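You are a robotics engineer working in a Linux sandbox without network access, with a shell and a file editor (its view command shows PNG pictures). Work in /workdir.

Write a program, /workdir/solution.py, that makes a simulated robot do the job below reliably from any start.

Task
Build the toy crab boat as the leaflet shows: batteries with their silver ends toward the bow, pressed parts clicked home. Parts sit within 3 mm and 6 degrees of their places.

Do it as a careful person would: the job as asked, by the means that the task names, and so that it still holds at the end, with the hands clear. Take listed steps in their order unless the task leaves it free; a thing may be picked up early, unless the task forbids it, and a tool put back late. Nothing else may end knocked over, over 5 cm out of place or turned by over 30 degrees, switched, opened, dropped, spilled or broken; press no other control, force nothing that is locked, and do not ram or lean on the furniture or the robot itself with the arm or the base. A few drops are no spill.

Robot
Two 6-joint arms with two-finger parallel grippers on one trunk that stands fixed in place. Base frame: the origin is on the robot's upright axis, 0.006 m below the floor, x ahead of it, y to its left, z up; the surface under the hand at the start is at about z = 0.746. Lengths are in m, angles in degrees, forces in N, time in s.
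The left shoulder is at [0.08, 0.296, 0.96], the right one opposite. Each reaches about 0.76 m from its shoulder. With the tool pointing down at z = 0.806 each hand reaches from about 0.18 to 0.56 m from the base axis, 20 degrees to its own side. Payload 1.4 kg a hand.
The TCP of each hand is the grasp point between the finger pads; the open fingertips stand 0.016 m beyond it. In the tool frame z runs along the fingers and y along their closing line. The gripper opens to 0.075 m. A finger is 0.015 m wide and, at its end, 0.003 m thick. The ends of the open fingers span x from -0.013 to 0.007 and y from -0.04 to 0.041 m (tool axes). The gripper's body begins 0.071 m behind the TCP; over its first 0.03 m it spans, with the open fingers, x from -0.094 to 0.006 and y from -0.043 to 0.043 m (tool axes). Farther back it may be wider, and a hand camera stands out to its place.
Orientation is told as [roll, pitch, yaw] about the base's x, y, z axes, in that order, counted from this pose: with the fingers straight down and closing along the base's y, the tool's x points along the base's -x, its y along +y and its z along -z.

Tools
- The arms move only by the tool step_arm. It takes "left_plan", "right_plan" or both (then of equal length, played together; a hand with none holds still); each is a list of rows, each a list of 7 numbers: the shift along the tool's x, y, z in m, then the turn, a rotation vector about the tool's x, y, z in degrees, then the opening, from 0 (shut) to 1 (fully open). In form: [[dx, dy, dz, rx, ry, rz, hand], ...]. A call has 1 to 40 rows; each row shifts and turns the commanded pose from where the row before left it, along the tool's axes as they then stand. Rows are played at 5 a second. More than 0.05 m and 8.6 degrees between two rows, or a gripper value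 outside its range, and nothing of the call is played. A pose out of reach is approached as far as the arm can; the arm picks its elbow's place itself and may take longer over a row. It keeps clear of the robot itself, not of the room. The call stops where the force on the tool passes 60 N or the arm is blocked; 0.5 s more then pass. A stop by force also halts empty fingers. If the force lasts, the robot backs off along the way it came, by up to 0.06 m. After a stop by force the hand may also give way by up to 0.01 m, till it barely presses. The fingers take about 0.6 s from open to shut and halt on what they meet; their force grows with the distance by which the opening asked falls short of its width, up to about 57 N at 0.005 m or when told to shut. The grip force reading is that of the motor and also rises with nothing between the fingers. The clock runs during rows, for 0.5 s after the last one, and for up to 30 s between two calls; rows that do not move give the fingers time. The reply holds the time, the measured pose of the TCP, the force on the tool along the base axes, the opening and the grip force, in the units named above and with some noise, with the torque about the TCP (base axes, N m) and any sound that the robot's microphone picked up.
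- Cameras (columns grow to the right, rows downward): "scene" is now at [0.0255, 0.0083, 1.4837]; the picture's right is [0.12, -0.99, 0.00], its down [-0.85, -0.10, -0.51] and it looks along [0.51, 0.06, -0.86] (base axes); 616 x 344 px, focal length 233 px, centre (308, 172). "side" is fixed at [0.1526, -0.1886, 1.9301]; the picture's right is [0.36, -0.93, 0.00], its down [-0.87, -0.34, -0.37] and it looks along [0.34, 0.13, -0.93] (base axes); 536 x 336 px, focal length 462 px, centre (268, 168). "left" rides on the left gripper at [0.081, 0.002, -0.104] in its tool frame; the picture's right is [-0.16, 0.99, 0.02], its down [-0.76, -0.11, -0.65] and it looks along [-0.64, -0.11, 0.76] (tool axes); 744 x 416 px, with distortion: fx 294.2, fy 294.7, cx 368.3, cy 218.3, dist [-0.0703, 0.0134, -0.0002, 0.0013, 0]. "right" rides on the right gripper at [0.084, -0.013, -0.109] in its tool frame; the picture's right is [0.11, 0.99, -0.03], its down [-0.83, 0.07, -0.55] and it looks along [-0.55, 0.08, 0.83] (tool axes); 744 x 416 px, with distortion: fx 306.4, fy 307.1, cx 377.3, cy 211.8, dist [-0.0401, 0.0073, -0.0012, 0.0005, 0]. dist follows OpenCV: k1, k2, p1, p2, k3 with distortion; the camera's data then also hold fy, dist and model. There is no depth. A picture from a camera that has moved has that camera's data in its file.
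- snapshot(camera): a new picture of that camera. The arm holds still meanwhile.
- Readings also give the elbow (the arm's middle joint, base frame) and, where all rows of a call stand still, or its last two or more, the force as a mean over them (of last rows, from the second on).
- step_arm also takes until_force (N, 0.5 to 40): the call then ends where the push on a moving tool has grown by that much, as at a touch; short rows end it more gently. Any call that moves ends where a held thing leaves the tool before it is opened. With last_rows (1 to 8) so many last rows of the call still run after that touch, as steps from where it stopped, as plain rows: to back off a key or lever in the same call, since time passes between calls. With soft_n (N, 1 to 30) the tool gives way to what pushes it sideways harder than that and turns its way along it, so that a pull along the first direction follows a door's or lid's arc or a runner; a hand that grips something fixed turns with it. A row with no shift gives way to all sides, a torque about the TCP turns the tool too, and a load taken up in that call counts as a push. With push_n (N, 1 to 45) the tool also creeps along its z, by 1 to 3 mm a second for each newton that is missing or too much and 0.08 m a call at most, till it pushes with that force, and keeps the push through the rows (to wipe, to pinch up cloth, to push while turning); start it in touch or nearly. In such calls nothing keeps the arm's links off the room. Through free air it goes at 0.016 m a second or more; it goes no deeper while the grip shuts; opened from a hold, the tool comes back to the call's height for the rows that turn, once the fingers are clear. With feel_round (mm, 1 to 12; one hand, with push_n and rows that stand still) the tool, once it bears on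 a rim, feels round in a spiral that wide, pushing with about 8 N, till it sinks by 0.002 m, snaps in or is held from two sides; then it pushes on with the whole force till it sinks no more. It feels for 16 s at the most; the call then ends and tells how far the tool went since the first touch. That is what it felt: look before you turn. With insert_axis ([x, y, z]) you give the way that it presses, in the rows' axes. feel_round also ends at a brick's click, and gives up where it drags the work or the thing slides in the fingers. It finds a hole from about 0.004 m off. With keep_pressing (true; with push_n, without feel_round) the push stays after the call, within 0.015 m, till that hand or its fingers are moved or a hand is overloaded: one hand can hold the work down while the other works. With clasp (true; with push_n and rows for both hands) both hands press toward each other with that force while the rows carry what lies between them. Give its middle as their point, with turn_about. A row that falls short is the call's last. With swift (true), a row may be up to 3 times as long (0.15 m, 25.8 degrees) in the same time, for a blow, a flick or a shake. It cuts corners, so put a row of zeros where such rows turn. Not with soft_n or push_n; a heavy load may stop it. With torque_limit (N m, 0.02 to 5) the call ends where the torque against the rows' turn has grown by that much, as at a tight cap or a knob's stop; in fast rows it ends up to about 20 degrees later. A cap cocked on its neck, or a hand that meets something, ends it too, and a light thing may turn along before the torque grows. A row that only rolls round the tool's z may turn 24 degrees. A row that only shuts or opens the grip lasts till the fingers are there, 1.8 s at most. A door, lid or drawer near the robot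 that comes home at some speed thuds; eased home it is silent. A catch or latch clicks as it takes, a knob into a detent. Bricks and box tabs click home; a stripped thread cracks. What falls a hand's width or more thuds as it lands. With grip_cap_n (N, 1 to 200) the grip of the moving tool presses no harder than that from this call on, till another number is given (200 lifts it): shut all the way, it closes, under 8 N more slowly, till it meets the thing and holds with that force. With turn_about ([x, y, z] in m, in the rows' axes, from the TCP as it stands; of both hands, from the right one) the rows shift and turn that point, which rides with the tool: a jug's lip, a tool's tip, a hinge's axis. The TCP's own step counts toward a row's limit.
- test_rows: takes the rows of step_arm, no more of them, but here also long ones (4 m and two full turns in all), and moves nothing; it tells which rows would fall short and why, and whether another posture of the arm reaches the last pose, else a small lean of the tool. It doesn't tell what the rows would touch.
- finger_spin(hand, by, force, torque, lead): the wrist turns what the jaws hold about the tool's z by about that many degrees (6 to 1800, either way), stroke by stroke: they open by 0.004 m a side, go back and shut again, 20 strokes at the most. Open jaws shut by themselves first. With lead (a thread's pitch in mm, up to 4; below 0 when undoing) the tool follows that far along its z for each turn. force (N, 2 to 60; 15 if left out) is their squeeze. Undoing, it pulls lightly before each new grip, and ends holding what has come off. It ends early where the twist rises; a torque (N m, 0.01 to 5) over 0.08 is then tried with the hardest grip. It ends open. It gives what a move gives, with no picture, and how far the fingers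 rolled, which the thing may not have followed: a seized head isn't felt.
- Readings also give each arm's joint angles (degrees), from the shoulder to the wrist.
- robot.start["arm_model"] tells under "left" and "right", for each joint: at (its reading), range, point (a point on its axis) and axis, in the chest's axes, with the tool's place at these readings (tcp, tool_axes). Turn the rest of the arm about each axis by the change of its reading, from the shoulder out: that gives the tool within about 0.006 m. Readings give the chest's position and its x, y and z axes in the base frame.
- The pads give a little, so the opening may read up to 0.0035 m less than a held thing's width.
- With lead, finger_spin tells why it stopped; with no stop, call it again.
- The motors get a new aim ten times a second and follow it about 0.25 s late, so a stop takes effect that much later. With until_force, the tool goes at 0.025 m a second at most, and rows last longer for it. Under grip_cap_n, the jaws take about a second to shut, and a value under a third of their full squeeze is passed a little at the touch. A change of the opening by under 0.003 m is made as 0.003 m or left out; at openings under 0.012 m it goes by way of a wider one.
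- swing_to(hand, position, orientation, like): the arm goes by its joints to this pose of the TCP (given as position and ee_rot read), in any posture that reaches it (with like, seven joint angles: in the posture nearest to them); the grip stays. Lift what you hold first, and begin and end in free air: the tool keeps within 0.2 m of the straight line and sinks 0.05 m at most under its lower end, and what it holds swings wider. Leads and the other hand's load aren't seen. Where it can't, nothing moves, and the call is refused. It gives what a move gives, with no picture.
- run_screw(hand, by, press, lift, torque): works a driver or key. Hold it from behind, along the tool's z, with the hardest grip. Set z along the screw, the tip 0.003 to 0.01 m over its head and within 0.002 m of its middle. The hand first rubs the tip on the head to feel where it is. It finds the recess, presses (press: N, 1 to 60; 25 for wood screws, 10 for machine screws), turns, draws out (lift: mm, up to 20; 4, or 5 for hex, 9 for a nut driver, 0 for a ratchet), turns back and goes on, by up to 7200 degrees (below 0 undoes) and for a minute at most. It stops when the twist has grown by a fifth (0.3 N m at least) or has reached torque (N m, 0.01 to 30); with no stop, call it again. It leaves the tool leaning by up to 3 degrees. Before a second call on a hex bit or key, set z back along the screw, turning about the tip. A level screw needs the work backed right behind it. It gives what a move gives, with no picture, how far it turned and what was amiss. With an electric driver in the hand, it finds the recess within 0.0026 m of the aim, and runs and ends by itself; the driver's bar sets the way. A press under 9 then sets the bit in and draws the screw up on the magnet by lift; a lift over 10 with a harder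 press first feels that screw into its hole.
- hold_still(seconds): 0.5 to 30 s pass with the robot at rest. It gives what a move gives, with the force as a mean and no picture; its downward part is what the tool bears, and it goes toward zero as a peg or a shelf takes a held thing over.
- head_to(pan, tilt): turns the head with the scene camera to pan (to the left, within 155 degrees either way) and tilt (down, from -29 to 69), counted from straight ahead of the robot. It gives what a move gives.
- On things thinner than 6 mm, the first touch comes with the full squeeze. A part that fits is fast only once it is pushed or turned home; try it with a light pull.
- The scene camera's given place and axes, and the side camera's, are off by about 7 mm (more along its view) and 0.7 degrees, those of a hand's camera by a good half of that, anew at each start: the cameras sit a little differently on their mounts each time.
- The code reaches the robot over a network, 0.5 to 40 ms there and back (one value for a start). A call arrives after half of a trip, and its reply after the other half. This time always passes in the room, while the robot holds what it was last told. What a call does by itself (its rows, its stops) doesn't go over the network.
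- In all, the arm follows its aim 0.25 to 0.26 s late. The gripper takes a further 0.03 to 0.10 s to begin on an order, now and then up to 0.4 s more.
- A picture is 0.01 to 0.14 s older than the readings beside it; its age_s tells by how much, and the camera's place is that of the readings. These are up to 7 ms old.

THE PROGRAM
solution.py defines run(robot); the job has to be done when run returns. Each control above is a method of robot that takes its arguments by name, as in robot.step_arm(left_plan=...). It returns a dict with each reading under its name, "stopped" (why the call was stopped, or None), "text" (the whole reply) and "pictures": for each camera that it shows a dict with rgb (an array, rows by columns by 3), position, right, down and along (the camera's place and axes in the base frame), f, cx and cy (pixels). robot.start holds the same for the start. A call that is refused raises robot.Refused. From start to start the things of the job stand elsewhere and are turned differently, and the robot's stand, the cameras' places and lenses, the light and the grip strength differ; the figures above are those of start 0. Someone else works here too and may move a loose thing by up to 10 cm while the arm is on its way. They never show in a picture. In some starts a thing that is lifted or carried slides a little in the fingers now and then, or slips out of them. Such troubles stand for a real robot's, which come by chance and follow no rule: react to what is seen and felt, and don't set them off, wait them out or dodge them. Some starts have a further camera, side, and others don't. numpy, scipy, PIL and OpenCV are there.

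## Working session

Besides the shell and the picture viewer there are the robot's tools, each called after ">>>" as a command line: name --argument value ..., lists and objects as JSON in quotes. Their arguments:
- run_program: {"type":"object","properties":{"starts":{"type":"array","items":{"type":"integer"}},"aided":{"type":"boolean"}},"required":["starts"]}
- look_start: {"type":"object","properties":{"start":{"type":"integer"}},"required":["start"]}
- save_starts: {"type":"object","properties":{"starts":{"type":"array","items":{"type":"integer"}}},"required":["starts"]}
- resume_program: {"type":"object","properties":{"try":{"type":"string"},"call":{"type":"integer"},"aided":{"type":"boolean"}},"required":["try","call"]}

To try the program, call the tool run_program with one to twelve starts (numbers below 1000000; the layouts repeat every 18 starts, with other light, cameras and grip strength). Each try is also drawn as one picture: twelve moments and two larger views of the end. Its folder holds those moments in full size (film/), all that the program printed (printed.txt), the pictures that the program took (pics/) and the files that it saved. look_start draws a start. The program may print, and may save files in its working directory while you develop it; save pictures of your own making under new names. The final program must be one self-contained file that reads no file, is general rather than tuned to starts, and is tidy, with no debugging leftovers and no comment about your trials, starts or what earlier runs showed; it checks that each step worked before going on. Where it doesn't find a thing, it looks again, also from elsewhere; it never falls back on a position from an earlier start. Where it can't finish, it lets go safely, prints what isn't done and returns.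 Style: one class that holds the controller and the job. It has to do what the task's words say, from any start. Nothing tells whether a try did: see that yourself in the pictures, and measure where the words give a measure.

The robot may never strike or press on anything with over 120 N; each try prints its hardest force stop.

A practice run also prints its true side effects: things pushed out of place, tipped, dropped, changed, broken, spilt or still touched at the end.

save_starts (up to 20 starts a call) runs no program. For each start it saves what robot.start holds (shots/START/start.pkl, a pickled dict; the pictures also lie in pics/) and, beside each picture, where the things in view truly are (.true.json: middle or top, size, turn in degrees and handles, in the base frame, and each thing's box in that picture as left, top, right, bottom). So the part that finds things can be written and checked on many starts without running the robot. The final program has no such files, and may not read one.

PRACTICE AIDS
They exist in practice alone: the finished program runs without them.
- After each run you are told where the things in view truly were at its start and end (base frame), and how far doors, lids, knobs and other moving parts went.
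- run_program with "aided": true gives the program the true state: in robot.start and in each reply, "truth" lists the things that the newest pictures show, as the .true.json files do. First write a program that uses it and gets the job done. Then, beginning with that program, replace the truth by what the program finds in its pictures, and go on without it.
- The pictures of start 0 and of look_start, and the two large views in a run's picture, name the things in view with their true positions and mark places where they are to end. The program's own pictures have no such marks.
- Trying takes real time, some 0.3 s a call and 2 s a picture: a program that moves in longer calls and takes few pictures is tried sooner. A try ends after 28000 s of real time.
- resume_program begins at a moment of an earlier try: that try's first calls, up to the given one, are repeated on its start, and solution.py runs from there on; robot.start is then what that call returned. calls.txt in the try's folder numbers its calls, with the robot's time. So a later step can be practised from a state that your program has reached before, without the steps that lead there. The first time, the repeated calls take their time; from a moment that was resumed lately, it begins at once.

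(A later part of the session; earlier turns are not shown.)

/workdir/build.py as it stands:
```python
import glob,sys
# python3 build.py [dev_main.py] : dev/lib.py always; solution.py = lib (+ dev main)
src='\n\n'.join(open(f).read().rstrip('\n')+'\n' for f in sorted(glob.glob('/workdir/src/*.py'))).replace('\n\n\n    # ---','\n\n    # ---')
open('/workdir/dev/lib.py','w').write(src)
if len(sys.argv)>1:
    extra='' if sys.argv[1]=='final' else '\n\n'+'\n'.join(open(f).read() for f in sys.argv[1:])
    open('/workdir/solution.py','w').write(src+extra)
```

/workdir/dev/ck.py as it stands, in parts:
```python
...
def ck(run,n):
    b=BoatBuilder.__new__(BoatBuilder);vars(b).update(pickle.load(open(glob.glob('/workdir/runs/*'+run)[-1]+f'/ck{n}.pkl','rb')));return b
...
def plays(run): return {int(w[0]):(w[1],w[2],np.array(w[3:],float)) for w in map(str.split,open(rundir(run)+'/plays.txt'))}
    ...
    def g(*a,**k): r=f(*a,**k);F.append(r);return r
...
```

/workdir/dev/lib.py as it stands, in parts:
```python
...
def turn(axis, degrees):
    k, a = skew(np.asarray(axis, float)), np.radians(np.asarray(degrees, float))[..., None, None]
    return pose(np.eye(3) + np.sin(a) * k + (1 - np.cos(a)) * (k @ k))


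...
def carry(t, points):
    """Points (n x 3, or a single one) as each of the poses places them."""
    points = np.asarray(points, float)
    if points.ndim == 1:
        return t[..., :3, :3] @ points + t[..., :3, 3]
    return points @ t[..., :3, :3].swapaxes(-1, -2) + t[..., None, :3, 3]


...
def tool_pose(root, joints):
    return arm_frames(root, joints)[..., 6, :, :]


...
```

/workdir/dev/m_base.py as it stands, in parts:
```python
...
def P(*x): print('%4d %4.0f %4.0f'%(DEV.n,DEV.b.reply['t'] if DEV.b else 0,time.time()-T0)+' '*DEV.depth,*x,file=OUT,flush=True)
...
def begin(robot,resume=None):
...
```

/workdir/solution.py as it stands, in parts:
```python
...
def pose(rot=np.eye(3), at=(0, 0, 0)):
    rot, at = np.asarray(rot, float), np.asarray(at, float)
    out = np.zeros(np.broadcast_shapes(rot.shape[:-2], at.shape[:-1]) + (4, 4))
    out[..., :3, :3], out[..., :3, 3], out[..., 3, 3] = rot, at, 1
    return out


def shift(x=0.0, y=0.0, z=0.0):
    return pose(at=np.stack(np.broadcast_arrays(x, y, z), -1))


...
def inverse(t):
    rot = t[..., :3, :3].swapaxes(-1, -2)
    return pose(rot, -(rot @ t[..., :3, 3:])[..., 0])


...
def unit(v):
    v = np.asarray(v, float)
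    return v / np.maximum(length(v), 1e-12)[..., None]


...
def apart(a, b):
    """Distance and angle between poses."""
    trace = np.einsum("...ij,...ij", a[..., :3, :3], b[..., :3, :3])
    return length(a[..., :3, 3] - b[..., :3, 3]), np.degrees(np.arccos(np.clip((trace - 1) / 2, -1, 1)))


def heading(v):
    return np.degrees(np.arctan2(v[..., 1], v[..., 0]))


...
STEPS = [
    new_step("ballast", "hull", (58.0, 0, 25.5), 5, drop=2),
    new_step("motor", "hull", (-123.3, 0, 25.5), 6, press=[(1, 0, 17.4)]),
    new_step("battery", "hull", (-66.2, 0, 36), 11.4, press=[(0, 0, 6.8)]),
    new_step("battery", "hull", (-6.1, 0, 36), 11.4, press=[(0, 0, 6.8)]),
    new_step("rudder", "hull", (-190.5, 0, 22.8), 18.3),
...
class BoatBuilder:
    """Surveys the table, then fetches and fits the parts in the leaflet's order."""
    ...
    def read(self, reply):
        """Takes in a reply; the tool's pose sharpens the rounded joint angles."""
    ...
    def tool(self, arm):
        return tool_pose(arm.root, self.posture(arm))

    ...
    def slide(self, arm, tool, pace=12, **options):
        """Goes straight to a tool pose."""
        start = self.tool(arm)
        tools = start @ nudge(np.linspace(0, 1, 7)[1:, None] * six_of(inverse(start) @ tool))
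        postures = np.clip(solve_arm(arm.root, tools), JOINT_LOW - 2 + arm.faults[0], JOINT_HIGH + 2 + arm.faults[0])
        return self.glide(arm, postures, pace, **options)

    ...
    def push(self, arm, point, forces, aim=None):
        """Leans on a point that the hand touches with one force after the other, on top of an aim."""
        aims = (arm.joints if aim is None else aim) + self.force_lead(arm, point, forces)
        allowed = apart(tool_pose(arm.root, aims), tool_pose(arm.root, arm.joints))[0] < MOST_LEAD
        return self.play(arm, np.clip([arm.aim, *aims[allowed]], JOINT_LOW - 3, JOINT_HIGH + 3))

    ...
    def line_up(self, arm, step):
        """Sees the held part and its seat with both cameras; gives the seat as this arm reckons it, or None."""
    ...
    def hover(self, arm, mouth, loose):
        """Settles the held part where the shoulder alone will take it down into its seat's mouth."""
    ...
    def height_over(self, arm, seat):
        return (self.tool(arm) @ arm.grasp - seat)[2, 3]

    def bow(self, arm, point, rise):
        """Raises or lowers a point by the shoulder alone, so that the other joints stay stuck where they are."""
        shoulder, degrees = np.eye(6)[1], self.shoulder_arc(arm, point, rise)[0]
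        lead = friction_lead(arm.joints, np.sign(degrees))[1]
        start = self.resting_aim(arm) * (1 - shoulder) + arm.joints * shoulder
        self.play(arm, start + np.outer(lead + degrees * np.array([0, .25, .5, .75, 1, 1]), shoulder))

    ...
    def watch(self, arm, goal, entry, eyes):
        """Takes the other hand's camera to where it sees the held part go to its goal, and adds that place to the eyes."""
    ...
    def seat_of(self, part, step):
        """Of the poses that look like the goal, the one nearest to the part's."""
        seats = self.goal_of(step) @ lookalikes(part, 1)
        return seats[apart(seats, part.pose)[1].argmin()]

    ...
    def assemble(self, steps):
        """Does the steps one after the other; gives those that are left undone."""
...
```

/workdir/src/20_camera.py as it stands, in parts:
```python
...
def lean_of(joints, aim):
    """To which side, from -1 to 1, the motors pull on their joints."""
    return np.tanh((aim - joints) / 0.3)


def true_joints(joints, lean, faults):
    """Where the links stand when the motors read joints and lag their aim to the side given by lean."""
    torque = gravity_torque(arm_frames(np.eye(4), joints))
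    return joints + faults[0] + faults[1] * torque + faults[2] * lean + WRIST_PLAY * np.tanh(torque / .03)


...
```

```bash
cd /workdir/dev && grep -n "def true_joints" -B12 -A22 ../src/20_camera.py; cat > t23.py <<'EOF'
from ck import *
run,c,a,z=sys.argv[1],*map(int,sys.argv[2:5]);b=ck(run,c);P=plays(run);ref=None
for n in range(a,z+1):
    if n in P:
        k,h,x=P[n];A=b.arms[h]
        if ref is None: hand=h;print(h,'faults',A.faults[:3].round(2).tolist())
        if h!=hand: continue
        f=lambda q,aim:carry(tool_pose(A.root,true_joints(q,lean_of(q,aim),A.faults)),(-2,0,16));g=lambda q:carry(tool_pose(A.root,q),(-2,0,16))
        if ref is None: ref=f(x[:6],x[6:12]),g(x[:6]);R=turn(Z,x[0])[:3,:3];q0=x[:6]
        print(n,k[:4],'true',(f(x[12:18],x[18:24])-ref[0])@R,'motor',(g(x[12:18])-ref[1])@R,'dq',x[12:18]-q0,'lead',x[18:24]-x[12:18])
EOF
python3 t23.py 045_start52 1024 1194 1220 | sed 's/  */ /g'
```

```text
54-FAULT_MEAN = np.array([[0, 0, 0, 0, 0, 0], [0, .05, .03, .42, .95, .3], [-.18, -.07, -.045, -.08, -.045, -.08],
55-                       [0, 0, 0, 0, 0, 0], [0, 0, 0, 0, 0, 0]])
56-FAULT_SPREAD = np.array([[1.2, 1.2, .8, .8, 2.2, 2], [.01, .025, .04, .12, .3, .1], [.04, .03, .03, .03, .03, .03],
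57-                         [2.5, 2.5, 5, .008, .008, .008], [1.5, 1.5, 1.5, .002, .002, .002]])
58-WRIST_PLAY = np.array([0, 0, 0, .07, .11, 0])
59-
60-
61-def lean_of(joints, aim):
62-    """To which side, from -1 to 1, the motors pull on their joints."""
63-    return np.tanh((aim - joints) / 0.3)
64-
65-
66:def true_joints(joints, lean, faults):
67-    """Where the links stand when the motors read joints and lag their aim to the side given by lean."""
68-    torque = gravity_torque(arm_frames(np.eye(4), joints))
69-    return joints + faults[0] + faults[1] * torque + faults[2] * lean + WRIST_PLAY * np.tanh(torque / .03)
70-
71-
72-def finger_mask(views):
73-    """Leaves out what is dark in nearly all pictures of one hand's camera."""
74-    dark = np.percentile([view.rgb.max(2) for view in views], 80, axis=0) < 110
75-    return 1 - cv2.dilate(dark.astype(np.uint8), np.ones((13, 13)))
76-
77-
78-def find_marks(view, mask):
79-    """Distinct spots of a picture: their rays and descriptors."""
80-    sift = cv2.SIFT_create(1200, contrastThreshold=0.02, enable_precise_upscale=True)
81-    spots, words = sift.detectAndCompute(view.rgb, mask)
82-    if len(spots) < 20:
83-        return np.zeros((0, 3)), np.zeros((0, 128), np.float32)
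84-    return to_rays(view, [spot.pt for spot in spots]), np.sqrt(words / words.sum(1, keepdims=True))
85-
86-
87-def match_marks(one, two, turned):
88-    """Indices of the marks that two pictures share; turned is about the rotation between the cameras."""
left faults [[2.07, 0.57, -0.05, 4.2, -1.08, 1.11], [0.0, 0.06, 0.01, 0.49, 0.55, 0.3], [-0.21, -0.11, -0.04, -0.05, -0.03, -0.06]]
1194 bow true [-1.8 -1.1 -3.3] motor [-1.6 -0.5 -5.5] dq [-0.1 0.2 0.5 -0.2 0. 0.1] lead [-0. 1.9 -0.4 0.4 -0.3 -0.2]
1195 push true [-1.4 -2.5 -4.6] motor [-1.5 -1.6 -7.2] dq [-0.1 0.3 0.5 -0.2 -0.1 0.1] lead [ 0. 2.6 0.2 2.5 -0.4 -0.2]
1196 glid true [ 1.9 -1.3 -3.4] motor [ 1.7 -1.1 -5.5] dq [-0.1 0.5 0.8 -1.8 0.1 0. ] lead [-0. 1.7 1.3 -0.7 -0.5 -0.1]
1197 bow true [ 2.1 0.4 -1.5] motor [ 2.2 0. -0.7] dq [-0.1 0.1 0.9 -2. 0.2 -0.1] lead [-0.1 -2. 0.1 -0.3 -0.4 0. ]
1198 sett true [ 3.8 -1.5 10.6] motor [ 3.1 -2. 11.2] dq [-0. -1. 0.8 -1.8 -0.4 -0.1] lead [-0.1 -1.8 0.2 1.7 -0.5 0. ]
1199 sett true [ 0.6 -3.7 3.9] motor [ 0.1 -2.8 2.2] dq [-0.2 -0.7 1.4 -1.6 -0.2 0. ] lead [ 0. 2. -0.5 1.9 0.4 -0.1]
1200 sett true [1.4 1.2 2.7] motor [1.3 0.9 1.5] dq [-0. -0.6 2. -2.9 0.4 0. ] lead [-0.1 2.2 -1. -0.5 0.6 -0.1]
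1201 sett true [ 2.2 -2.2 3.3] motor [ 1.9 -2.1 2.1] dq [-0.1 -0.6 2. -3. -0.4 -0.4] lead [-0.1 0.8 -0.5 -0.3 -0.6 -0.7]
1202 sett true [ 2. -0.3 3.5] motor [ 1.5 -0.3 2. ] dq [-0.1 -0.6 1.9 -2.8 0.2 -0.2] lead [-0.1 0.7 -0.4 1.8 0.3 0.6]
1203 sett true [ 0.4 -2.2 1.3] motor [ 0. -1.8 -0.4] dq [-0.2 -0.6 1.9 -2.3 -0. -0. ] lead [-0. 0.7 -0.4 1.5 -0.7 0.6]
1204 sett true [ 0.7 -0.4 2.4] motor [ 0.6 -0.1 1.1] dq [-0.1 -0.7 2. -2.7 0.4 -0.1] lead [-0.1 0.8 -0.5 -1.1 0.4 0.4]
1205 sett true [ 1.6 -0.3 3.3] motor [ 1.4 -0.3 2. ] dq [-0.1 -0.6 2. -2.8 0.4 0.8] lead [-0.1 0.7 -0.4 -0.2 0.3 0.6]
1206 sett true [ 1.8 -1.8 3.3] motor [ 1.5 -1.3 2.1] dq [-0.1 -0.6 2. -2.8 0.1 -0.3] lead [-0. 0.7 -0.4 -0.2 -0.8 -0.6]
1207 sett true [1.6 0.6 3.2] motor [1.4 0.5 1.9] dq [-0. -0.6 2. -2.9 0.2 -0.7] lead [-0.1 0.7 -0.4 -0.2 0.5 -0.5]
1208 bow true [ 0.9 -0.5 -2.9] motor [ 0.8 -0.1 -4.3] dq [-0.1 -0.1 2. -3. 0.2 -0.8] lead [-0.1 1.8 -0.5 -0.1 0.3 -0.2]
1209 push true [ 1.2 -0.9 -3.8] motor [ 0.8 -0.6 -5.9] dq [-0.1 0. 2.1 -3. 0. -0.8] lead [-0.1 2.6 0.1 2. 0.2 -0.3]
1210 bow true [ 0.9 -0.3 -1.1] motor [ 0.6 -0.2 -0.4] dq [-0.1 -0.6 2.2 -2.9 0.2 -0.9] lead [-0.1 -1.8 -0. 0.3 0.1 -0.2]
1211 sett true [-3.1 0.5 1. ] motor [-3.2 1. 1.2] dq [-0.1 -1.1 2.1 -1.4 0.8 -0.3] lead [-0.1 -2.1 0. 0.8 0.3 0.5]
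1212 sett true [-2.9 1.2 2. ] motor [-2.7 1.5 2.7] dq [-0.1 -1.2 2.2 -1.6 0.9 -0.3] lead [-0.1 -1.2 -0.1 -1.6 0.2 0.4]
1213 sett true [-1.3 0.3 3.6] motor [-1.3 0.4 4.5] dq [-0.1 -1.3 2.2 -2.1 0.6 -0.3] lead [-0.1 -1.1 -0.1 -1.5 -0.6 0.3]
1214 sett true [-1. -1.5 3. ] motor [-1. 1.4 4. ] dq [ 0.4 -1.3 2.3 -2.2 -1.1 0.1] lead [ 0.4 -1.1 -0.2 -0.3 -0.9 0.5]
1215 sett true [-1.1 0.7 3.1] motor [-1. 3. 4.] dq [ 0.5 -1.3 2.3 -2.2 -0.7 0.3] lead [ 0.2 -1.1 -0.2 -0.3 0.7 0.6]
1216 bow true [-1.8 -0. -1.1] motor [-1.7 2.6 -2.7] dq [ 0.4 -0.7 2.4 -2.3 -0.6 0.6] lead [ 0.2 1.8 -0.3 -0.2 0.2 0.1]
1217 push true [-1.4 -1.2 -4.1] motor [-1.8 1.5 -6.5] dq [ 0.4 -0.4 2.5 -2.4 -0.8 0.6] lead [0.3 2.4 0.3 2. 0.3 0. ]
1218 glid true [ 2.7 -0.3 -3. ] motor [ 1.9 1.9 -5. ] dq [ 0.4 -0.4 3.4 -4.9 -0.7 0.6] lead [0.2 1.8 0.8 0.1 0.2 0.1]
1219 bow true [3.1 0.9 0.1] motor [2.6 2.7 1.3] dq [ 0.4 -1. 3.8 -5.5 -0.6 0.5] lead [ 0.1 -1.8 -0.2 0.7 0.1 0.2]
1220 sett true [2.7 0.3 9.7] motor [ 1.8 2.4 11. ] dq [ 0.4 -2. 3.8 -5. -0.6 0. ] lead [ 0.2 -1.6 -0.3 1.9 0.1 -0.4]
```

```bash
cd /workdir && cat > dev/m_s.py <<'EOF'
def rub(self, arm, seat):
    point, aim, start = seat[:3, 3], arm.aim, self.tool(arm) @ arm.grasp
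    aside, force, last, log = unit(np.cross(Z, point - arm.root[:3, 3])), 1.2, 0, []
    first = 1 if (point - start[:3, 3]) @ aside > 0 else -1
    for side in (first, -first):
        while force < 3.7:
            self.push(arm, point, np.outer([*np.linspace(last, side * force, 7 if last * side < 0 else 3)[1:], side * force], aside), aim)
            last, gone = side * force, (self.tool(arm) @ arm.grasp - start)[:3, 3]
            log.append('%+.1f:%.1f/%.1f' % (last, gone @ aside, gone[2]))
            if gone[2] < -2.5 or side * gone @ aside > 2 or self.clicks: break
            force += 0.4
        if gone[2] < -2.5 or self.clicks: break
        force = min(force, 3.6)
    self.push(arm, point, [last / 2 * aside, 0 * Z, 0 * Z], aim)
    P('rub', *log)
def thread(self, arm, step, goal):
    if step.kind not in ('red light', 'stack', 'hatch'): return thread0(self, arm, step, goal)
    entry, eyes = step.entry * self.scale, []
    for trial in range(8):
        if trial % 4 == 0: self.watch(arm, goal, entry, eyes)
        for loose in (2, 1):
            seat = self.line_up(arm, step)
            if seat is None: return None
            R = turn(Z, heading(seat[:3, 3] - arm.root[:3, 3]))[:3, :3]
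            mouth = pose(at=R[:, 1] * [0, 1.5, 0, -1.5][trial % 4]) @ shift(z=entry - 0.5) @ seat
            if apart(seat, self.tool(arm) @ arm.grasp)[1] > 2.5: self.slide(arm, shift(z=9) @ mouth @ inverse(arm.grasp), 4)
            miss = self.hover(arm, mouth, loose)
        def state(name, see=True):
            r = ((self.tool(arm) @ arm.grasp - seat)[:3, 3] - entry * Z) @ R
            g = arm.grasp, arm.first_grasp
            if see:
                self.line_up(arm, step)
                if not arm.held: return
            P('EXP', step.kind, trial, name, 'reck', r, *(['seen', ((arm.held.pose - self.seat_of(arm.held, step))[:3, 3] - entry * Z) @ R, '%.2f' % arm.match] if see else []))
            arm.grasp, arm.first_grasp = g
        state('hover', False)
        point = seat[:3, 3]
        self.bow(arm, point, entry - 4 - self.height_over(arm, seat))
        if self.height_over(arm, seat) > entry - 3:
            self.push(arm, point, np.outer([1, 2, 2], -Z), arm.aim)
        state('touch')
        if arm.held and self.height_over(arm, seat) > entry - 3.5 and not self.clicks:
            rub(self, arm, seat); state('rubbed')
        if not arm.held: return None
        if self.clicks: return 0
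        self.push(arm, point, [0 * Z])
        self.slide(arm, shift(z=entry + 7 - self.height_over(arm, seat)) @ self.tool(arm), 4)
    return thread0(self, arm, step, goal)
thread0, BoatBuilder.thread = BoatBuilder.thread, thread
def run(robot):
    b = begin(robot); b.review = b.gather = lambda: []
    left = b.assemble([s for s in STEPS if s.kind in ('ballast', 'deck', 'hatch', 'wheelhouse', 'roof', 'red light', 'stack')]); P('LEFT', len(left))
EOF
python3 build.py dev/m_base.py dev/m_s.py && python3 -c "import ast;ast.parse(open('solution.py').read())" && sed -n 1,60p dev/dry.py
```

```text
# kinematic dry run of the job logic
from ck import *
import lib
B=BoatBuilder;out=[]
B.posture=lambda s,a:np.array(a.joints,float)
def glide(s,a,postures,pace=40,**k):
    a.joints=a.aim=np.array(postures[-1]);a.opening=a.opening if a.held else a.asked;return True
B.glide=glide
def settle(s,a,t,o,*x): a.joints=a.aim=solve_arm(a.root,t@inverse(o));return 0
B.settle=settle;B.swing=B.see_boat=lambda *a:None;B.push=lambda *a:True;B.bow=lambda *a:None;B.look=lambda s,a:Record(pose=s.tool(a)@a.mount);B.sight=lambda s,a,p:(p.pose,1);B.see_grasp=lambda s,a,*x:s.holding(a);B.force_lead=lambda *a:0
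def fingers(s,a,o,**k): a.asked=o;a.opening=s.w if k else o
B.set_fingers=fingers
def insert(s,a,st,seat): settle(s,a,shift(z=st.drop)@seat,a.grasp);s.clicks+=1;return True
B.insert=insert
def check(s,p,st,*v): p.pose=s.seat_of(p,st);p.sure=True
B.check_seat=check
def locate(s,p):
    v=s.look_at(carry(p.pose,surface_points(p.mesh,24)[0]),p,2,120+p.mesh.radius);len(v)<2 and out.append('V%d'%len(v));p.sure=True;return True
B.locate=locate
def wrap(n,f):
    g=getattr(B,n)
    def h(s,*a,**k): f(s,None,*a);r=g(s,*a,**k);f(s,[r],*a);return r
    setattr(B,n,h)
def pk(s,r,p,m):
    s.w=m.width
    if not r: out.append('%s%s%.0f%s'%('' if p.kind==s.cur else p.kind[:4]+'.',m.arm.hand[0],m.cost,'S'*(m.centre is None)))
wrap('pick',pk);wrap('rake',lambda s,r,p,m:r or out.append('RAKE(%s %s c%.0f t%.0f %s)'%(p.kind[:4],m.arm.hand[0],m.cost,angle((p.pose@m.grip)[:3,2],-Z),m.stroke[:2].round())))
wrap('travel',lambda s,r,a,g:r and not r[0] and (out.append('NOWAY(%s%s)'%(a.hand[0],'h'*bool(a.held))),pickle.dump((s,a,g),open('/tmp/noway%s_%d.pkl'%(n,len(out)),'wb'))))
wrap('fits_in',lambda s,r,*a:r and not r[0] and out.append('NOFIT'))
wrap('watch',lambda s,r,a,*x:r and not x[-1] and out.append('NOWATCH'))
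for n in sys.argv[1:]:
    b=fake(n);out.clear();t0=time.time()
    for st in STEPS:
        b.cur=st.kind
        if st.kind=='deck': out.append('|G:');b.gather()
        p=next(t for t in b.things if t.kind==st.kind and not t.fitted);k=len(out);out.append('|'+st.kind[:4]+':');t=time.time()
        if not b.fit_part(p,st):
            out.append('FAILED');p.pose=b.goal_of(st);p.fitted=True
            for a in b.arms.values(): a.held=None
        if len(out)==k+2 and int(out[-1][1:])<20: del out[k:]
    for st in STEPS:
        if st.kind in FLATS:
            for yaw in (10,-35):
                p=b.named(st.kind);p.fitted=False;p.pose=b.goal_of(st)@turn(Z,yaw);b.w=4;b.swivel(p,st) or out.append('NOSWIVEL%s%d'%(st.kind,yaw));p.fitted=True
    print(n,' '.join(out).replace(': ',':'),'t%.0f'%(time.time()-t0),flush=True)
```

```bash
cd /workdir && cat dev/m_s.py && wc -l src/*.py
```

```text
def rub(self, arm, seat):
    point, aim, start = seat[:3, 3], arm.aim, self.tool(arm) @ arm.grasp
    aside, force, last, log = unit(np.cross(Z, point - arm.root[:3, 3])), 1.2, 0, []
    first = 1 if (point - start[:3, 3]) @ aside > 0 else -1
    for side in (first, -first):
        while force < 3.7:
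            self.push(arm, point, np.outer([*np.linspace(last, side * force, 7 if last * side < 0 else 3)[1:], side * force], aside), aim)
            last, gone = side * force, (self.tool(arm) @ arm.grasp - start)[:3, 3]
            log.append('%+.1f:%.1f/%.1f' % (last, gone @ aside, gone[2]))
            if gone[2] < -2.5 or side * gone @ aside > 2 or self.clicks: break
            force += 0.4
        if gone[2] < -2.5 or self.clicks: break
        force = min(force, 3.6)
    self.push(arm, point, [last / 2 * aside, 0 * Z, 0 * Z], aim)
    P('rub', *log)
def thread(self, arm, step, goal):
    if step.kind not in ('red light', 'stack', 'hatch'): return thread0(self, arm, step, goal)
    entry, eyes = step.entry * self.scale, []
    for trial in range(8):
        if trial % 4 == 0: self.watch(arm, goal, entry, eyes)
        for loose in (2, 1):
            seat = self.line_up(arm, step)
            if seat is None: return None
            R = turn(Z, heading(seat[:3, 3] - arm.root[:3, 3]))[:3, :3]
            mouth = pose(at=R[:, 1] * [0, 1.5, 0, -1.5][trial % 4]) @ shift(z=entry - 0.5) @ seat
            if apart(seat, self.tool(arm) @ arm.grasp)[1] > 2.5: self.slide(arm, shift(z=9) @ mouth @ inverse(arm.grasp), 4)
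            miss = self.hover(arm, mouth, loose)
        def state(name, see=True):
            r = ((self.tool(arm) @ arm.grasp - seat)[:3, 3] - entry * Z) @ R
            g = arm.grasp, arm.first_grasp
            if see:
                self.line_up(arm, step)
                if not arm.held: return
            P('EXP', step.kind, trial, name, 'reck', r, *(['seen', ((arm.held.pose - self.seat_of(arm.held, step))[:3, 3] - entry * Z) @ R, '%.2f' % arm.match] if see else []))
            arm.grasp, arm.first_grasp = g
        state('hover', False)
        point = seat[:3, 3]
        self.bow(arm, point, entry - 4 - self.height_over(arm, seat))
        if self.height_over(arm, seat) > entry - 3:
            self.push(arm, point, np.outer([1, 2, 2], -Z), arm.aim)
        state('touch')
        if arm.held and self.height_over(arm, seat) > entry - 3.5 and not self.clicks:
            rub(self, arm, seat); state('rubbed')
        if not arm.held: return None
        if self.clicks: return 0
        self.push(arm, point, [0 * Z])
        self.slide(arm, shift(z=entry + 7 - self.height_over(arm, seat)) @ self.tool(arm), 4)
    return thread0(self, arm, step, goal)
thread0, BoatBuilder.thread = BoatBuilder.thread, thread
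def run(robot):
    b = begin(robot); b.review = b.gather = lambda: []
    left = b.assemble([s for s in STEPS if s.kind in ('ballast', 'deck', 'hatch', 'wheelhouse', 'roof', 'red light', 'stack')]); P('LEFT', len(left))
   104 src/00_head.py
   111 src/10_arm.py
   174 src/20_camera.py
   132 src/30_mesh.py
   212 src/35_shapes.py
    29 src/37_robot.py
   180 src/40_edges.py
   309 src/45_find.py
   512 src/50_plan.py
   169 src/60_control.py
   147 src/62_look.py
    96 src/63_survey.py
   344 src/64_handle.py
   206 src/66_job.py
  2725 total
```

```bash
cd /workdir && cat src/64_handle.py
```

```text
    # ------------------------------------------------------------ taking and leaving parts

    def set_fingers(self, arm, opening, **options):
        arm.asked = opening
        self.play(arm, [arm.aim] * 4, **options)

    def holding(self, arm):
        """Whether the hand still has its part; keeps the part's pose up to date."""
        part = arm.held
        if part:
            part.pose = self.tool(arm) @ arm.grasp
            if arm.opening < min(arm.width - 4, 2.5):
                lowest = carry(part.pose, part.mesh.corners)[:, 2].min()
                part.pose = shift(z=ground_under(part.pose[None, :3, 3], self.others(part))[0][0] - lowest) @ part.pose
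                part.sure, arm.held = False, None
        return bool(arm.held)

    def let_go(self, arm):
        """Opens the hand a little, then as wide as leaves it most room, and draws it back along its fingers."""
        self.holding(arm)
        arm.held = None
        way, obstacles = self.tool(arm) @ shift(z=[0, -8, -25, -BACK_OFF]), self.obstacles(arm)
        openings = np.clip(arm.width + np.array([24, 18, 12, 8, 5]), arm.opening + 5, FULL_OPENING)
        rooms = [ball_room(obstacles, way, hand_balls(arm, opening), 10, False).min() for opening in openings]
        self.set_fingers(arm, openings[-1])
        self.set_fingers(arm, openings[np.argmax(rooms)])
        self.slide(arm, shift(z=2) @ self.tool(arm) @ shift(z=-BACK_OFF))

    def sight(self, arm, part):
        """Fits a part to a picture of the hand that is about to touch it, unless it is hidden there.

        Gives its pose as that arm reckons it, and how well it fits."""
        view, known = self.look(arm), part.pose
        reckoned = view.pose
        fit = self.refit(part, [view], upright_spread(known, 2, 0.7, 0.7, 4))
        if fit.counts[0] < 25:
            part.pose = known
            return known, 1
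        return reckoned @ inverse(view.pose) @ part.pose, fit.scores[0]

    def reach(self, arm, tool, loose=1, pace=12):
        """Goes straight to a tool pose, and settles the pads there."""
        if apart(tool, self.tool(arm))[0] > 4:
            self.slide(arm, tool, pace)
        self.settle(arm, tool @ PAD, PAD, np.diag([1, 1, 0.6, 40, 40, 40]) / loose, 5)

    def approach(self, part, move, side):
        """Takes the hand to its place at a part from one side; gives the part's pose in the hand, or None."""
        arm, start = move.arm, part.pose
        self.park(self.other(arm))
        arm.asked = move.opening
        if not self.travel(arm, solve_arm(arm.root, pose(at=BACK_OFF * side) @ start @ move.grip)):
            return None
        reckoned, score = self.sight(arm, part)
        far, turned = apart(part.pose @ move.grip, start @ move.grip)
        if score < 0.27 or far > 8 or turned > 12:
            part.pose, part.sure = start, False
            return None
        for back, loose in ((16, 2.5 if move.opening else 1.2), (0, 1), (0, 1)):
            if not back and reach_doubt(arm.joints) > 1:
                closer, score = self.sight(arm, part)
                reckoned = closer if 0.27 < score < 1 else reckoned
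            self.reach(arm, pose(at=back * side) @ reckoned @ move.grip, loose)
        return inverse(self.tool(arm)) @ reckoned

    def pick(self, part, move):
        """Takes a part as planned and lifts it; tells whether the hand has it."""
        arm, grasp = move.arm, self.approach(part, move, -(part.pose @ move.grip)[:3, 2])
        if grasp is None:
            return False
        for squeeze in (7, 40):
            self.set_fingers(arm, 0, grip_cap_n=squeeze)
        if move.centre is not None:
            line, centre = grasp[:3, :3] @ move.grip[:3, 1], carry(grasp, move.centre)
            grasp = pose(at=centre * (1, 0, 1)) @ nudge([0, 0, 0, *np.cross(line, Y)]) @ pose(at=-centre) @ grasp
        arm.held, arm.grasp, arm.first_grasp, arm.width, arm.match = part, grasp, grasp, move.width, 1
        if self.holding(arm) and (move.centre is None or -4.5 < arm.opening - move.width < 2.5):
            opening = arm.opening
            self.slide(arm, shift(z=LIFT) @ self.tool(arm))
            if self.holding(arm):
                if abs(arm.opening - opening) > 0.5:
                    self.see_grasp(arm, [self.look(arm)])
                    arm.match = 1
                return True
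        part.sure = False
        self.let_go(arm)
        return False

    def see_grasp(self, arm, views, base=None):
        """Sees how the held part lies in the hand, whose own picture is the first; tells whether the part showed.

        A part that has slid between the pads is sought along them."""
        part, tool = arm.held, views[0].pose @ inverse(arm.mount)

        def guesses(doubt, grasps):
            return [(doubt, tool @ grasp, grasp_spread(part.mesh, grasp) / (1 if doubt else 5)) for grasp in grasps]

        likely = guesses(0, [arm.first_grasp]) + guesses(0.05, [arm.grasp])
        if base and arm.match == 1:
            likely += guesses(0.12, arm.grasp @ part.mimics)
        sags = pose(at=np.outer(np.arange(5, min(part.mesh.radius, 45), 5), -unit(tool[2, :3] * (1, 0, 1))))
        slides = PAD @ nudge(self.rng.normal(size=(20, 6)) * (4, 0, 4, 0, 0.2, 0)) @ inverse(PAD)
        slides = np.vstack([sags, slides]) @ arm.grasp
        fit = self.best_fit(part, views, likely, base, True, guesses(0.12, slides), np.clip(0.8 * arm.match, 0.2, 0.3))
        arm.grasp, arm.match = arm.mount @ inverse(views[0].pose) @ part.pose, fit.score
        arm.first_grasp = arm.grasp if fit.doubt else arm.first_grasp
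        return fit.score > 0.15

    def force_lead(self, arm, point, forces):
        """How far the aim has to be ahead of the joints for the hand to lean on a point with each force."""
        levers = np.degrees(jacobian(arm_frames(arm.root, self.posture(arm)), point)[:3]) / 1000
        return np.array(forces) @ levers / STIFFNESS

    def push(self, arm, point, forces, aim=None):
        """Leans on a point that the hand touches with one force after the other, on top of an aim."""
        aims = (arm.joints if aim is None else aim) + self.force_lead(arm, point, forces)
        allowed = apart(tool_pose(arm.root, aims), tool_pose(arm.root, arm.joints))[0] < MOST_LEAD
        return self.play(arm, np.clip([arm.aim, *aims[allowed]], JOINT_LOW - 3, JOINT_HIGH + 3))

    def set_down(self, arm, goal):
        """Puts the held part on the table."""
        part = arm.held
        if self.travel(arm, solve_arm(arm.root, shift(z=LIFT) @ goal @ inverse(arm.grasp))) and self.holding(arm):
            planned = goal @ inverse(arm.grasp)
            self.see_grasp(arm, [self.look(arm)])
            if apart(planned @ arm.grasp, goal)[1] > 8:
                goal = shift(z=-carry(planned @ arm.grasp, part.mesh.corners)[:, 2].min()) @ planned @ arm.grasp
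            self.slide(arm, shift(z=5) @ goal @ inverse(arm.grasp))
            self.settle(arm, shift(z=5) @ goal, arm.grasp, np.diag([.2, .2, .4, 50, 50, 10]), 4)
            self.slide(arm, shift(z=-2) @ goal @ inverse(arm.grasp), 4)
            self.push(arm, goal[:3, 3], [0 * Z])
            if self.holding(arm):
                self.let_go(arm)
                part.pose = levelled(part, part.pose)

    def rake(self, part, move):
        """Slides a part over the table with the shut fingers."""
        arm = move.arm
        if self.approach(part, move, Z) is not None:
            start, tip = self.tool(arm), carry(self.tool(arm), FINGERTIP)
            forces = np.outer(np.arange(8) > 0, unit(move.stroke)) - 2.5 * Z
            postures = solve_arm(arm.root, pose(at=np.linspace(0, move.stroke, 8) - 3 * Z) @ start)
            self.glide(arm, postures + self.force_lead(arm, tip, forces), 3)
            gone = (carry(self.tool(arm), FINGERTIP) - tip) * (1, 1, 0)
            self.slide(arm, shift(z=LIFT) @ self.tool(arm))
            part.pose, part.sure = pose(at=0.7 * gone) @ part.pose, False

    # ------------------------------------------------------------ putting parts in

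    def line_up(self, arm, step):
        """Sees the held part and its seat with both cameras; gives the seat as this arm reckons it, or None."""
        views = [self.look(arm), self.look(self.other(arm))]
        reckoned = views[0].pose
        if not self.holding(arm):
            return None
        self.see_boat(views, arm.held)
        seen, seat = self.see_grasp(arm, views, self.named(step.base)), self.seat_of(arm.held, step)
        return reckoned @ inverse(views[0].pose) @ seat if seen and apart(seat, arm.held.pose)[1] < 25 else None

    def shoulder_arc(self, arm, point, rise):
        """The turn of the shoulder that raises a point by so much: its degrees and its pose."""
        frames = arm_frames(arm.root, self.posture(arm))
        degrees = rise / jacobian(frames, point)[2, 1]
        return degrees, frames[1] @ turn(Y, degrees) @ inverse(frames[1])

    def hover(self, arm, mouth, loose):
        """Settles the held part where the shoulder alone will take it down into its seat's mouth."""
        over = self.shoulder_arc(arm, mouth[:3, 3], 5)[1] @ mouth
        drift = (over - mouth)[:2, 3] / 5
        swing = np.clip(arm.held.mesh.radius * (arm.held.kind != "mast"), 15, 120) / 0.5
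        allowed = np.diag([1 / 0.4, 1 / 0.4, 1 / 2.5, max(swing / 3, 30), max(swing / 3, 30), swing]) / loose
        allowed[:2, 2] = -drift * allowed[0, 0]
        return self.settle(arm, over, arm.grasp, allowed)

    def height_over(self, arm, seat):
        return (self.tool(arm) @ arm.grasp - seat)[2, 3]

    def bow(self, arm, point, rise):
        """Raises or lowers a point by the shoulder alone, so that the other joints stay stuck where they are."""
        shoulder, degrees = np.eye(6)[1], self.shoulder_arc(arm, point, rise)[0]
        lead = friction_lead(arm.joints, np.sign(degrees))[1]
        start = self.resting_aim(arm) * (1 - shoulder) + arm.joints * shoulder
        self.play(arm, start + np.outer(lead + degrees * np.array([0, .25, .5, .75, 1, 1]), shoulder))

    def twist_in(self, arm, seat):
        """Lowers the deck and twists it to and fro till it has sunk over both its pegs; tells whether it has."""
        self.bow(arm, seat[:3, 3], -self.height_over(arm, seat))
        aim, wrist, last = arm.aim, np.eye(6)[5], 0
        for twist in (0, *TWISTS):
            if self.height_over(arm, seat) > 2.5:
                self.push(arm, seat[:3, 3], -2 * Z, aim + np.outer([*np.linspace(last, twist, 4), twist], wrist))
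                last = twist
        self.play(arm, [np.where(wrist, arm.joints, aim)])
        return self.height_over(arm, seat) < 3.4

    def insert(self, arm, step, seat):
        """Lowers the held part from over its seat; tells whether it went in."""
        if step.kind == "deck":
            return self.twist_in(arm, seat) or self.clicks > 0
        entry, point = step.entry * self.scale, seat[:3, 3]
        self.bow(arm, point, entry - 4 - self.height_over(arm, seat))
        if self.height_over(arm, seat) > entry - 2:
            self.push(arm, point, np.outer([1, 2, 2], -Z), arm.aim)
        if step.drop + 2 < self.height_over(arm, seat) < entry - 1.5:
            self.slide(arm, shift(z=step.drop - self.height_over(arm, seat)) @ self.tool(arm), 3)
        if step.drop + 1 < self.height_over(arm, seat) < entry - 1.5 and not len(step.press):
            self.press_home(arm, (3,))
        return self.height_over(arm, seat) < entry - 1.5 or self.clicks > 0

    def press_home(self, arm, forces):
        """Presses down harder and harder, leaning a little the hand's way, till something clicks."""
        frames = arm_frames(arm.root, self.posture(arm))
        point = carry(frames[6], FINGERTIP)
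        lean = unit(point - frames[3, :3, 3]) * (1, 1, 0)
        way, aim, last = lean * min(1, 0.18 / length(lean)) - Z, arm.aim, 0
        for force in forces:
            if not self.clicks:
                if not self.push(arm, point, np.outer([*np.linspace(last, force, 4)[1:], force], way), aim):
                    return
                last = force
        self.push(arm, point, np.outer(np.linspace(last, 0, 5)[1:], way), aim)

    def watch(self, arm, goal, entry, eyes):
        """Takes the other hand's camera to where it sees the held part go to its goal, and adds that place to the eyes."""
        part, watcher, tool = arm.held, self.other(arm), goal @ inverse(arm.grasp)
        worker = [arm_bodies(arm_frames(arm.root, solve_arm(arm.root, place)), arm.opening, arm.mount, False)
                  for place in (shift(z=entry) @ tool, tool, tool @ shift(z=-BACK_OFF))]
        points = carry(shift(z=[0, entry + 5]) @ goal, surface_points(part.mesh, 40)[0]).reshape(-1, 3)
        watcher.asked = 0
        obstacles = obstacles_of(sum(worker, self.scene() + [self.trunk]))
        for _ in range(3):
            plan = plan_view(watcher, points, self.others(part) + worker[0], obstacles,
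                             [(tool @ arm.mount)[:3, 3]] + eyes[-1:], 130 + 80 * (part.kind in BIG), self.rng)
            if plan.posture is not None and self.travel(watcher, plan.posture):
                eyes.append((self.tool(watcher) @ watcher.mount)[:3, 3])
                return
            self.park(watcher)

    def thread(self, arm, step, goal):
        """Lines the held part up and lowers it, again and again a little aside, till it goes in.

        Gives how high over its seat it has come to rest, or None."""
        entry, obstacles, eyes, miss = step.entry * self.scale, obstacles_of(self.others(arm.held)), [], 0
        for attempt, asides in enumerate(PROBES):
            if (attempt % 2 == 0 or miss > 10) and self.holding(arm):
                self.watch(arm, goal, entry, eyes)
            for loose in (2, 1, 1, 1)[attempt > 0:]:
                seat, was = self.line_up(arm, step), self.tool(arm)
                if seat is None or not self.fits_in(arm, shift(z=step.drop + np.array([2, entry])) @ seat, obstacles):
                    return None
                mouth = shift(z=entry - 0.5) @ seat
                if apart(seat, was @ arm.grasp)[1] > 2.5:
                    self.slide(arm, shift(z=9) @ mouth @ inverse(arm.grasp), 4)
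                miss = self.hover(arm, mouth, loose)
                far, turned = apart(was, self.tool(arm))
                if np.isinf(miss) or loose == 1 and miss < 2 and far * reach_doubt(arm.joints) < 4 and turned < 3:
                    break
            for aside in asides @ self.named("hull").pose[:3, :3].T:
                miss = self.hover(arm, pose(at=aside) @ mouth, 1) if aside.any() else miss
                if miss > 10 or not self.holding(arm):
                    break
                if self.insert(arm, step, seat):
                    return self.height_over(arm, seat) if self.holding(arm) else None
                self.bow(arm, seat[:3, 3], 5)
        return None

    def seat(self, part, step, move):
        """Takes the held part to its seat, with the other hand's camera watching, and puts it in."""
        arm, entry, goal = move.arm, step.entry * self.scale, shift(z=-step.drop) @ move.goal
        if not (self.travel(arm, solve_arm(arm.root, shift(z=entry + 25) @ move.goal @ inverse(arm.grasp))) and self.holding(arm)):
            return
        self.slide(arm, shift(z=entry + 14) @ goal @ inverse(arm.grasp))
        height = self.thread(arm, step, goal)
        if height is None:
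            self.slide(arm, shift(z=20) @ self.tool(arm))
            self.park(self.other(arm))
            return
        eyes = [arm, self.other(arm)]
        if len(step.press) and not self.clicks:
            self.park(eyes.pop())
            self.press_home(arm, (3, 7, 12, 18) + (26, 34, 42) * (part.kind in BIG))
        self.push(arm, goal[:3, 3], [-Z])
        self.let_go(arm)
        self.check_seat(part, step, [self.look(one) for one in eyes], height > step.drop + 0.5)

    def fits_in(self, arm, places, obstacles):
        """Whether the hand reaches, and has room, with its part in all of these places."""
        tools = places @ inverse(arm.grasp)
        return (joint_room(solve_arm(arm.root, tools) - arm.faults[0]).min() > -1
                and ball_room(obstacles, tools, hand_balls(arm, arm.opening), 1).min() > -1)

    def tamp(self, part, step):
        """Presses a part that lies in its seat with the shut fingers, till it clicks."""
        for point in self.scale * step.press:
            if part.clicked or not self.engaged(part, step):
                return
            point = carry(inverse(self.seat_of(part, step)) @ self.goal_of(step), point)
            obstacles = obstacles_of(self.scene() + [self.trunk])
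            move = cheapest(plan_tamp(arm, part, point, obstacles, self.rng) for arm in self.arms.values())
            if move:
                if self.approach(part, move, Z) is not None:
                    self.bow(move.arm, carry(part.pose, point), -5)
                    self.press_home(move.arm, (4, 10, 17, 25, 33, 40, 47))
                    self.slide(move.arm, shift(z=BACK_OFF) @ self.tool(move.arm))
                self.check_seat(part, step, [self.look(move.arm)])

    def swivel(self, part, step):
        """Turns a part on its peg: the fingers lead it loosely by a flat and then shut on it; tells whether they could."""
        flat = Record(twins=AS_IT_IS, axis=None, grips=grips_of(part, self.scale, self.arms["left"], FLATS))
        obstacles = obstacles_of(self.others(part) + [self.trunk])
        for share in (1, 0.5):
            goal = part.pose @ turn(Z, share * heading((inverse(part.pose) @ self.seat_of(part, step))[:3, 0]))
            move = best_move(self.arms.values(), flat, part.pose, goal[None], 0, obstacles)
            grasp = self.approach(part, move, -(part.pose @ move.grip)[:3, 2]) if move else None
            if grasp is not None:
                arm, swing = move.arm, turn(Z, heading((inverse(part.pose) @ goal)[:3, 0]))
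                tool, arm.width, part.pose = self.tool(arm) @ grasp @ swing @ move.grip, move.width, part.pose @ swing
                self.set_fingers(arm, move.width + 8)
                self.reach(arm, tool, 0.7, 4)
                self.set_fingers(arm, 0, grip_cap_n=10)
                self.let_go(arm)
                self.check_seat(part, step, [self.look(arm)])
                return True
        return False

    def check_seat(self, part, step, views=(), felt_high=False):
        """Sees how a part lies at its seat; it counts as seated unless another pose fits the pictures clearly better."""
        part.clicked = len(step.press) > 0 and self.clicks > 0
        views = views if part.clicked else self.close_views(part, views)
        self.see_boat(views, part)
        seat, swivels = self.seat_of(part, step), part.kind in FLATS
        snug, loose = (upright_spread(seat, *spread) + swivel_spread(part.mesh, 0 * Z, Z, 8 * swivels)
                       for spread in ((0.5, 0.4, 0.5, 1), (2, 3, 6, 6)))
        guesses = [(0, seat, snug)] + [(0.02, seat @ turn(Z, way), snug) for way in SWINGS if swivels]
        if not part.clicked:
            goal = self.goal_of(step)
            guesses += [(0.07, shift(z=rise) @ seat, loose) for rise in (0, step.entry / 2)]
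            guesses += [(-0.02 if felt_high else 0.02, place @ inverse(goal) @ seat, 4 * snug)
                        for place in goal @ cocked(part, step.entry)]
        part.sure = self.best_fit(part, views, guesses, self.named(step.base)).score > 0.25 or part.clicked
        off = carry(part.pose, part.mesh.middle) - carry(self.seat_of(part, step), part.mesh.middle)
        # A creel's round back doesn't show how it leans, but it lies this low only with its whole base in the frame.
        if part.clicked or part.kind == "creel" and length(off) < 2.5 and off[2] < 1.6:
            part.pose = self.seat_of(part, step)
```

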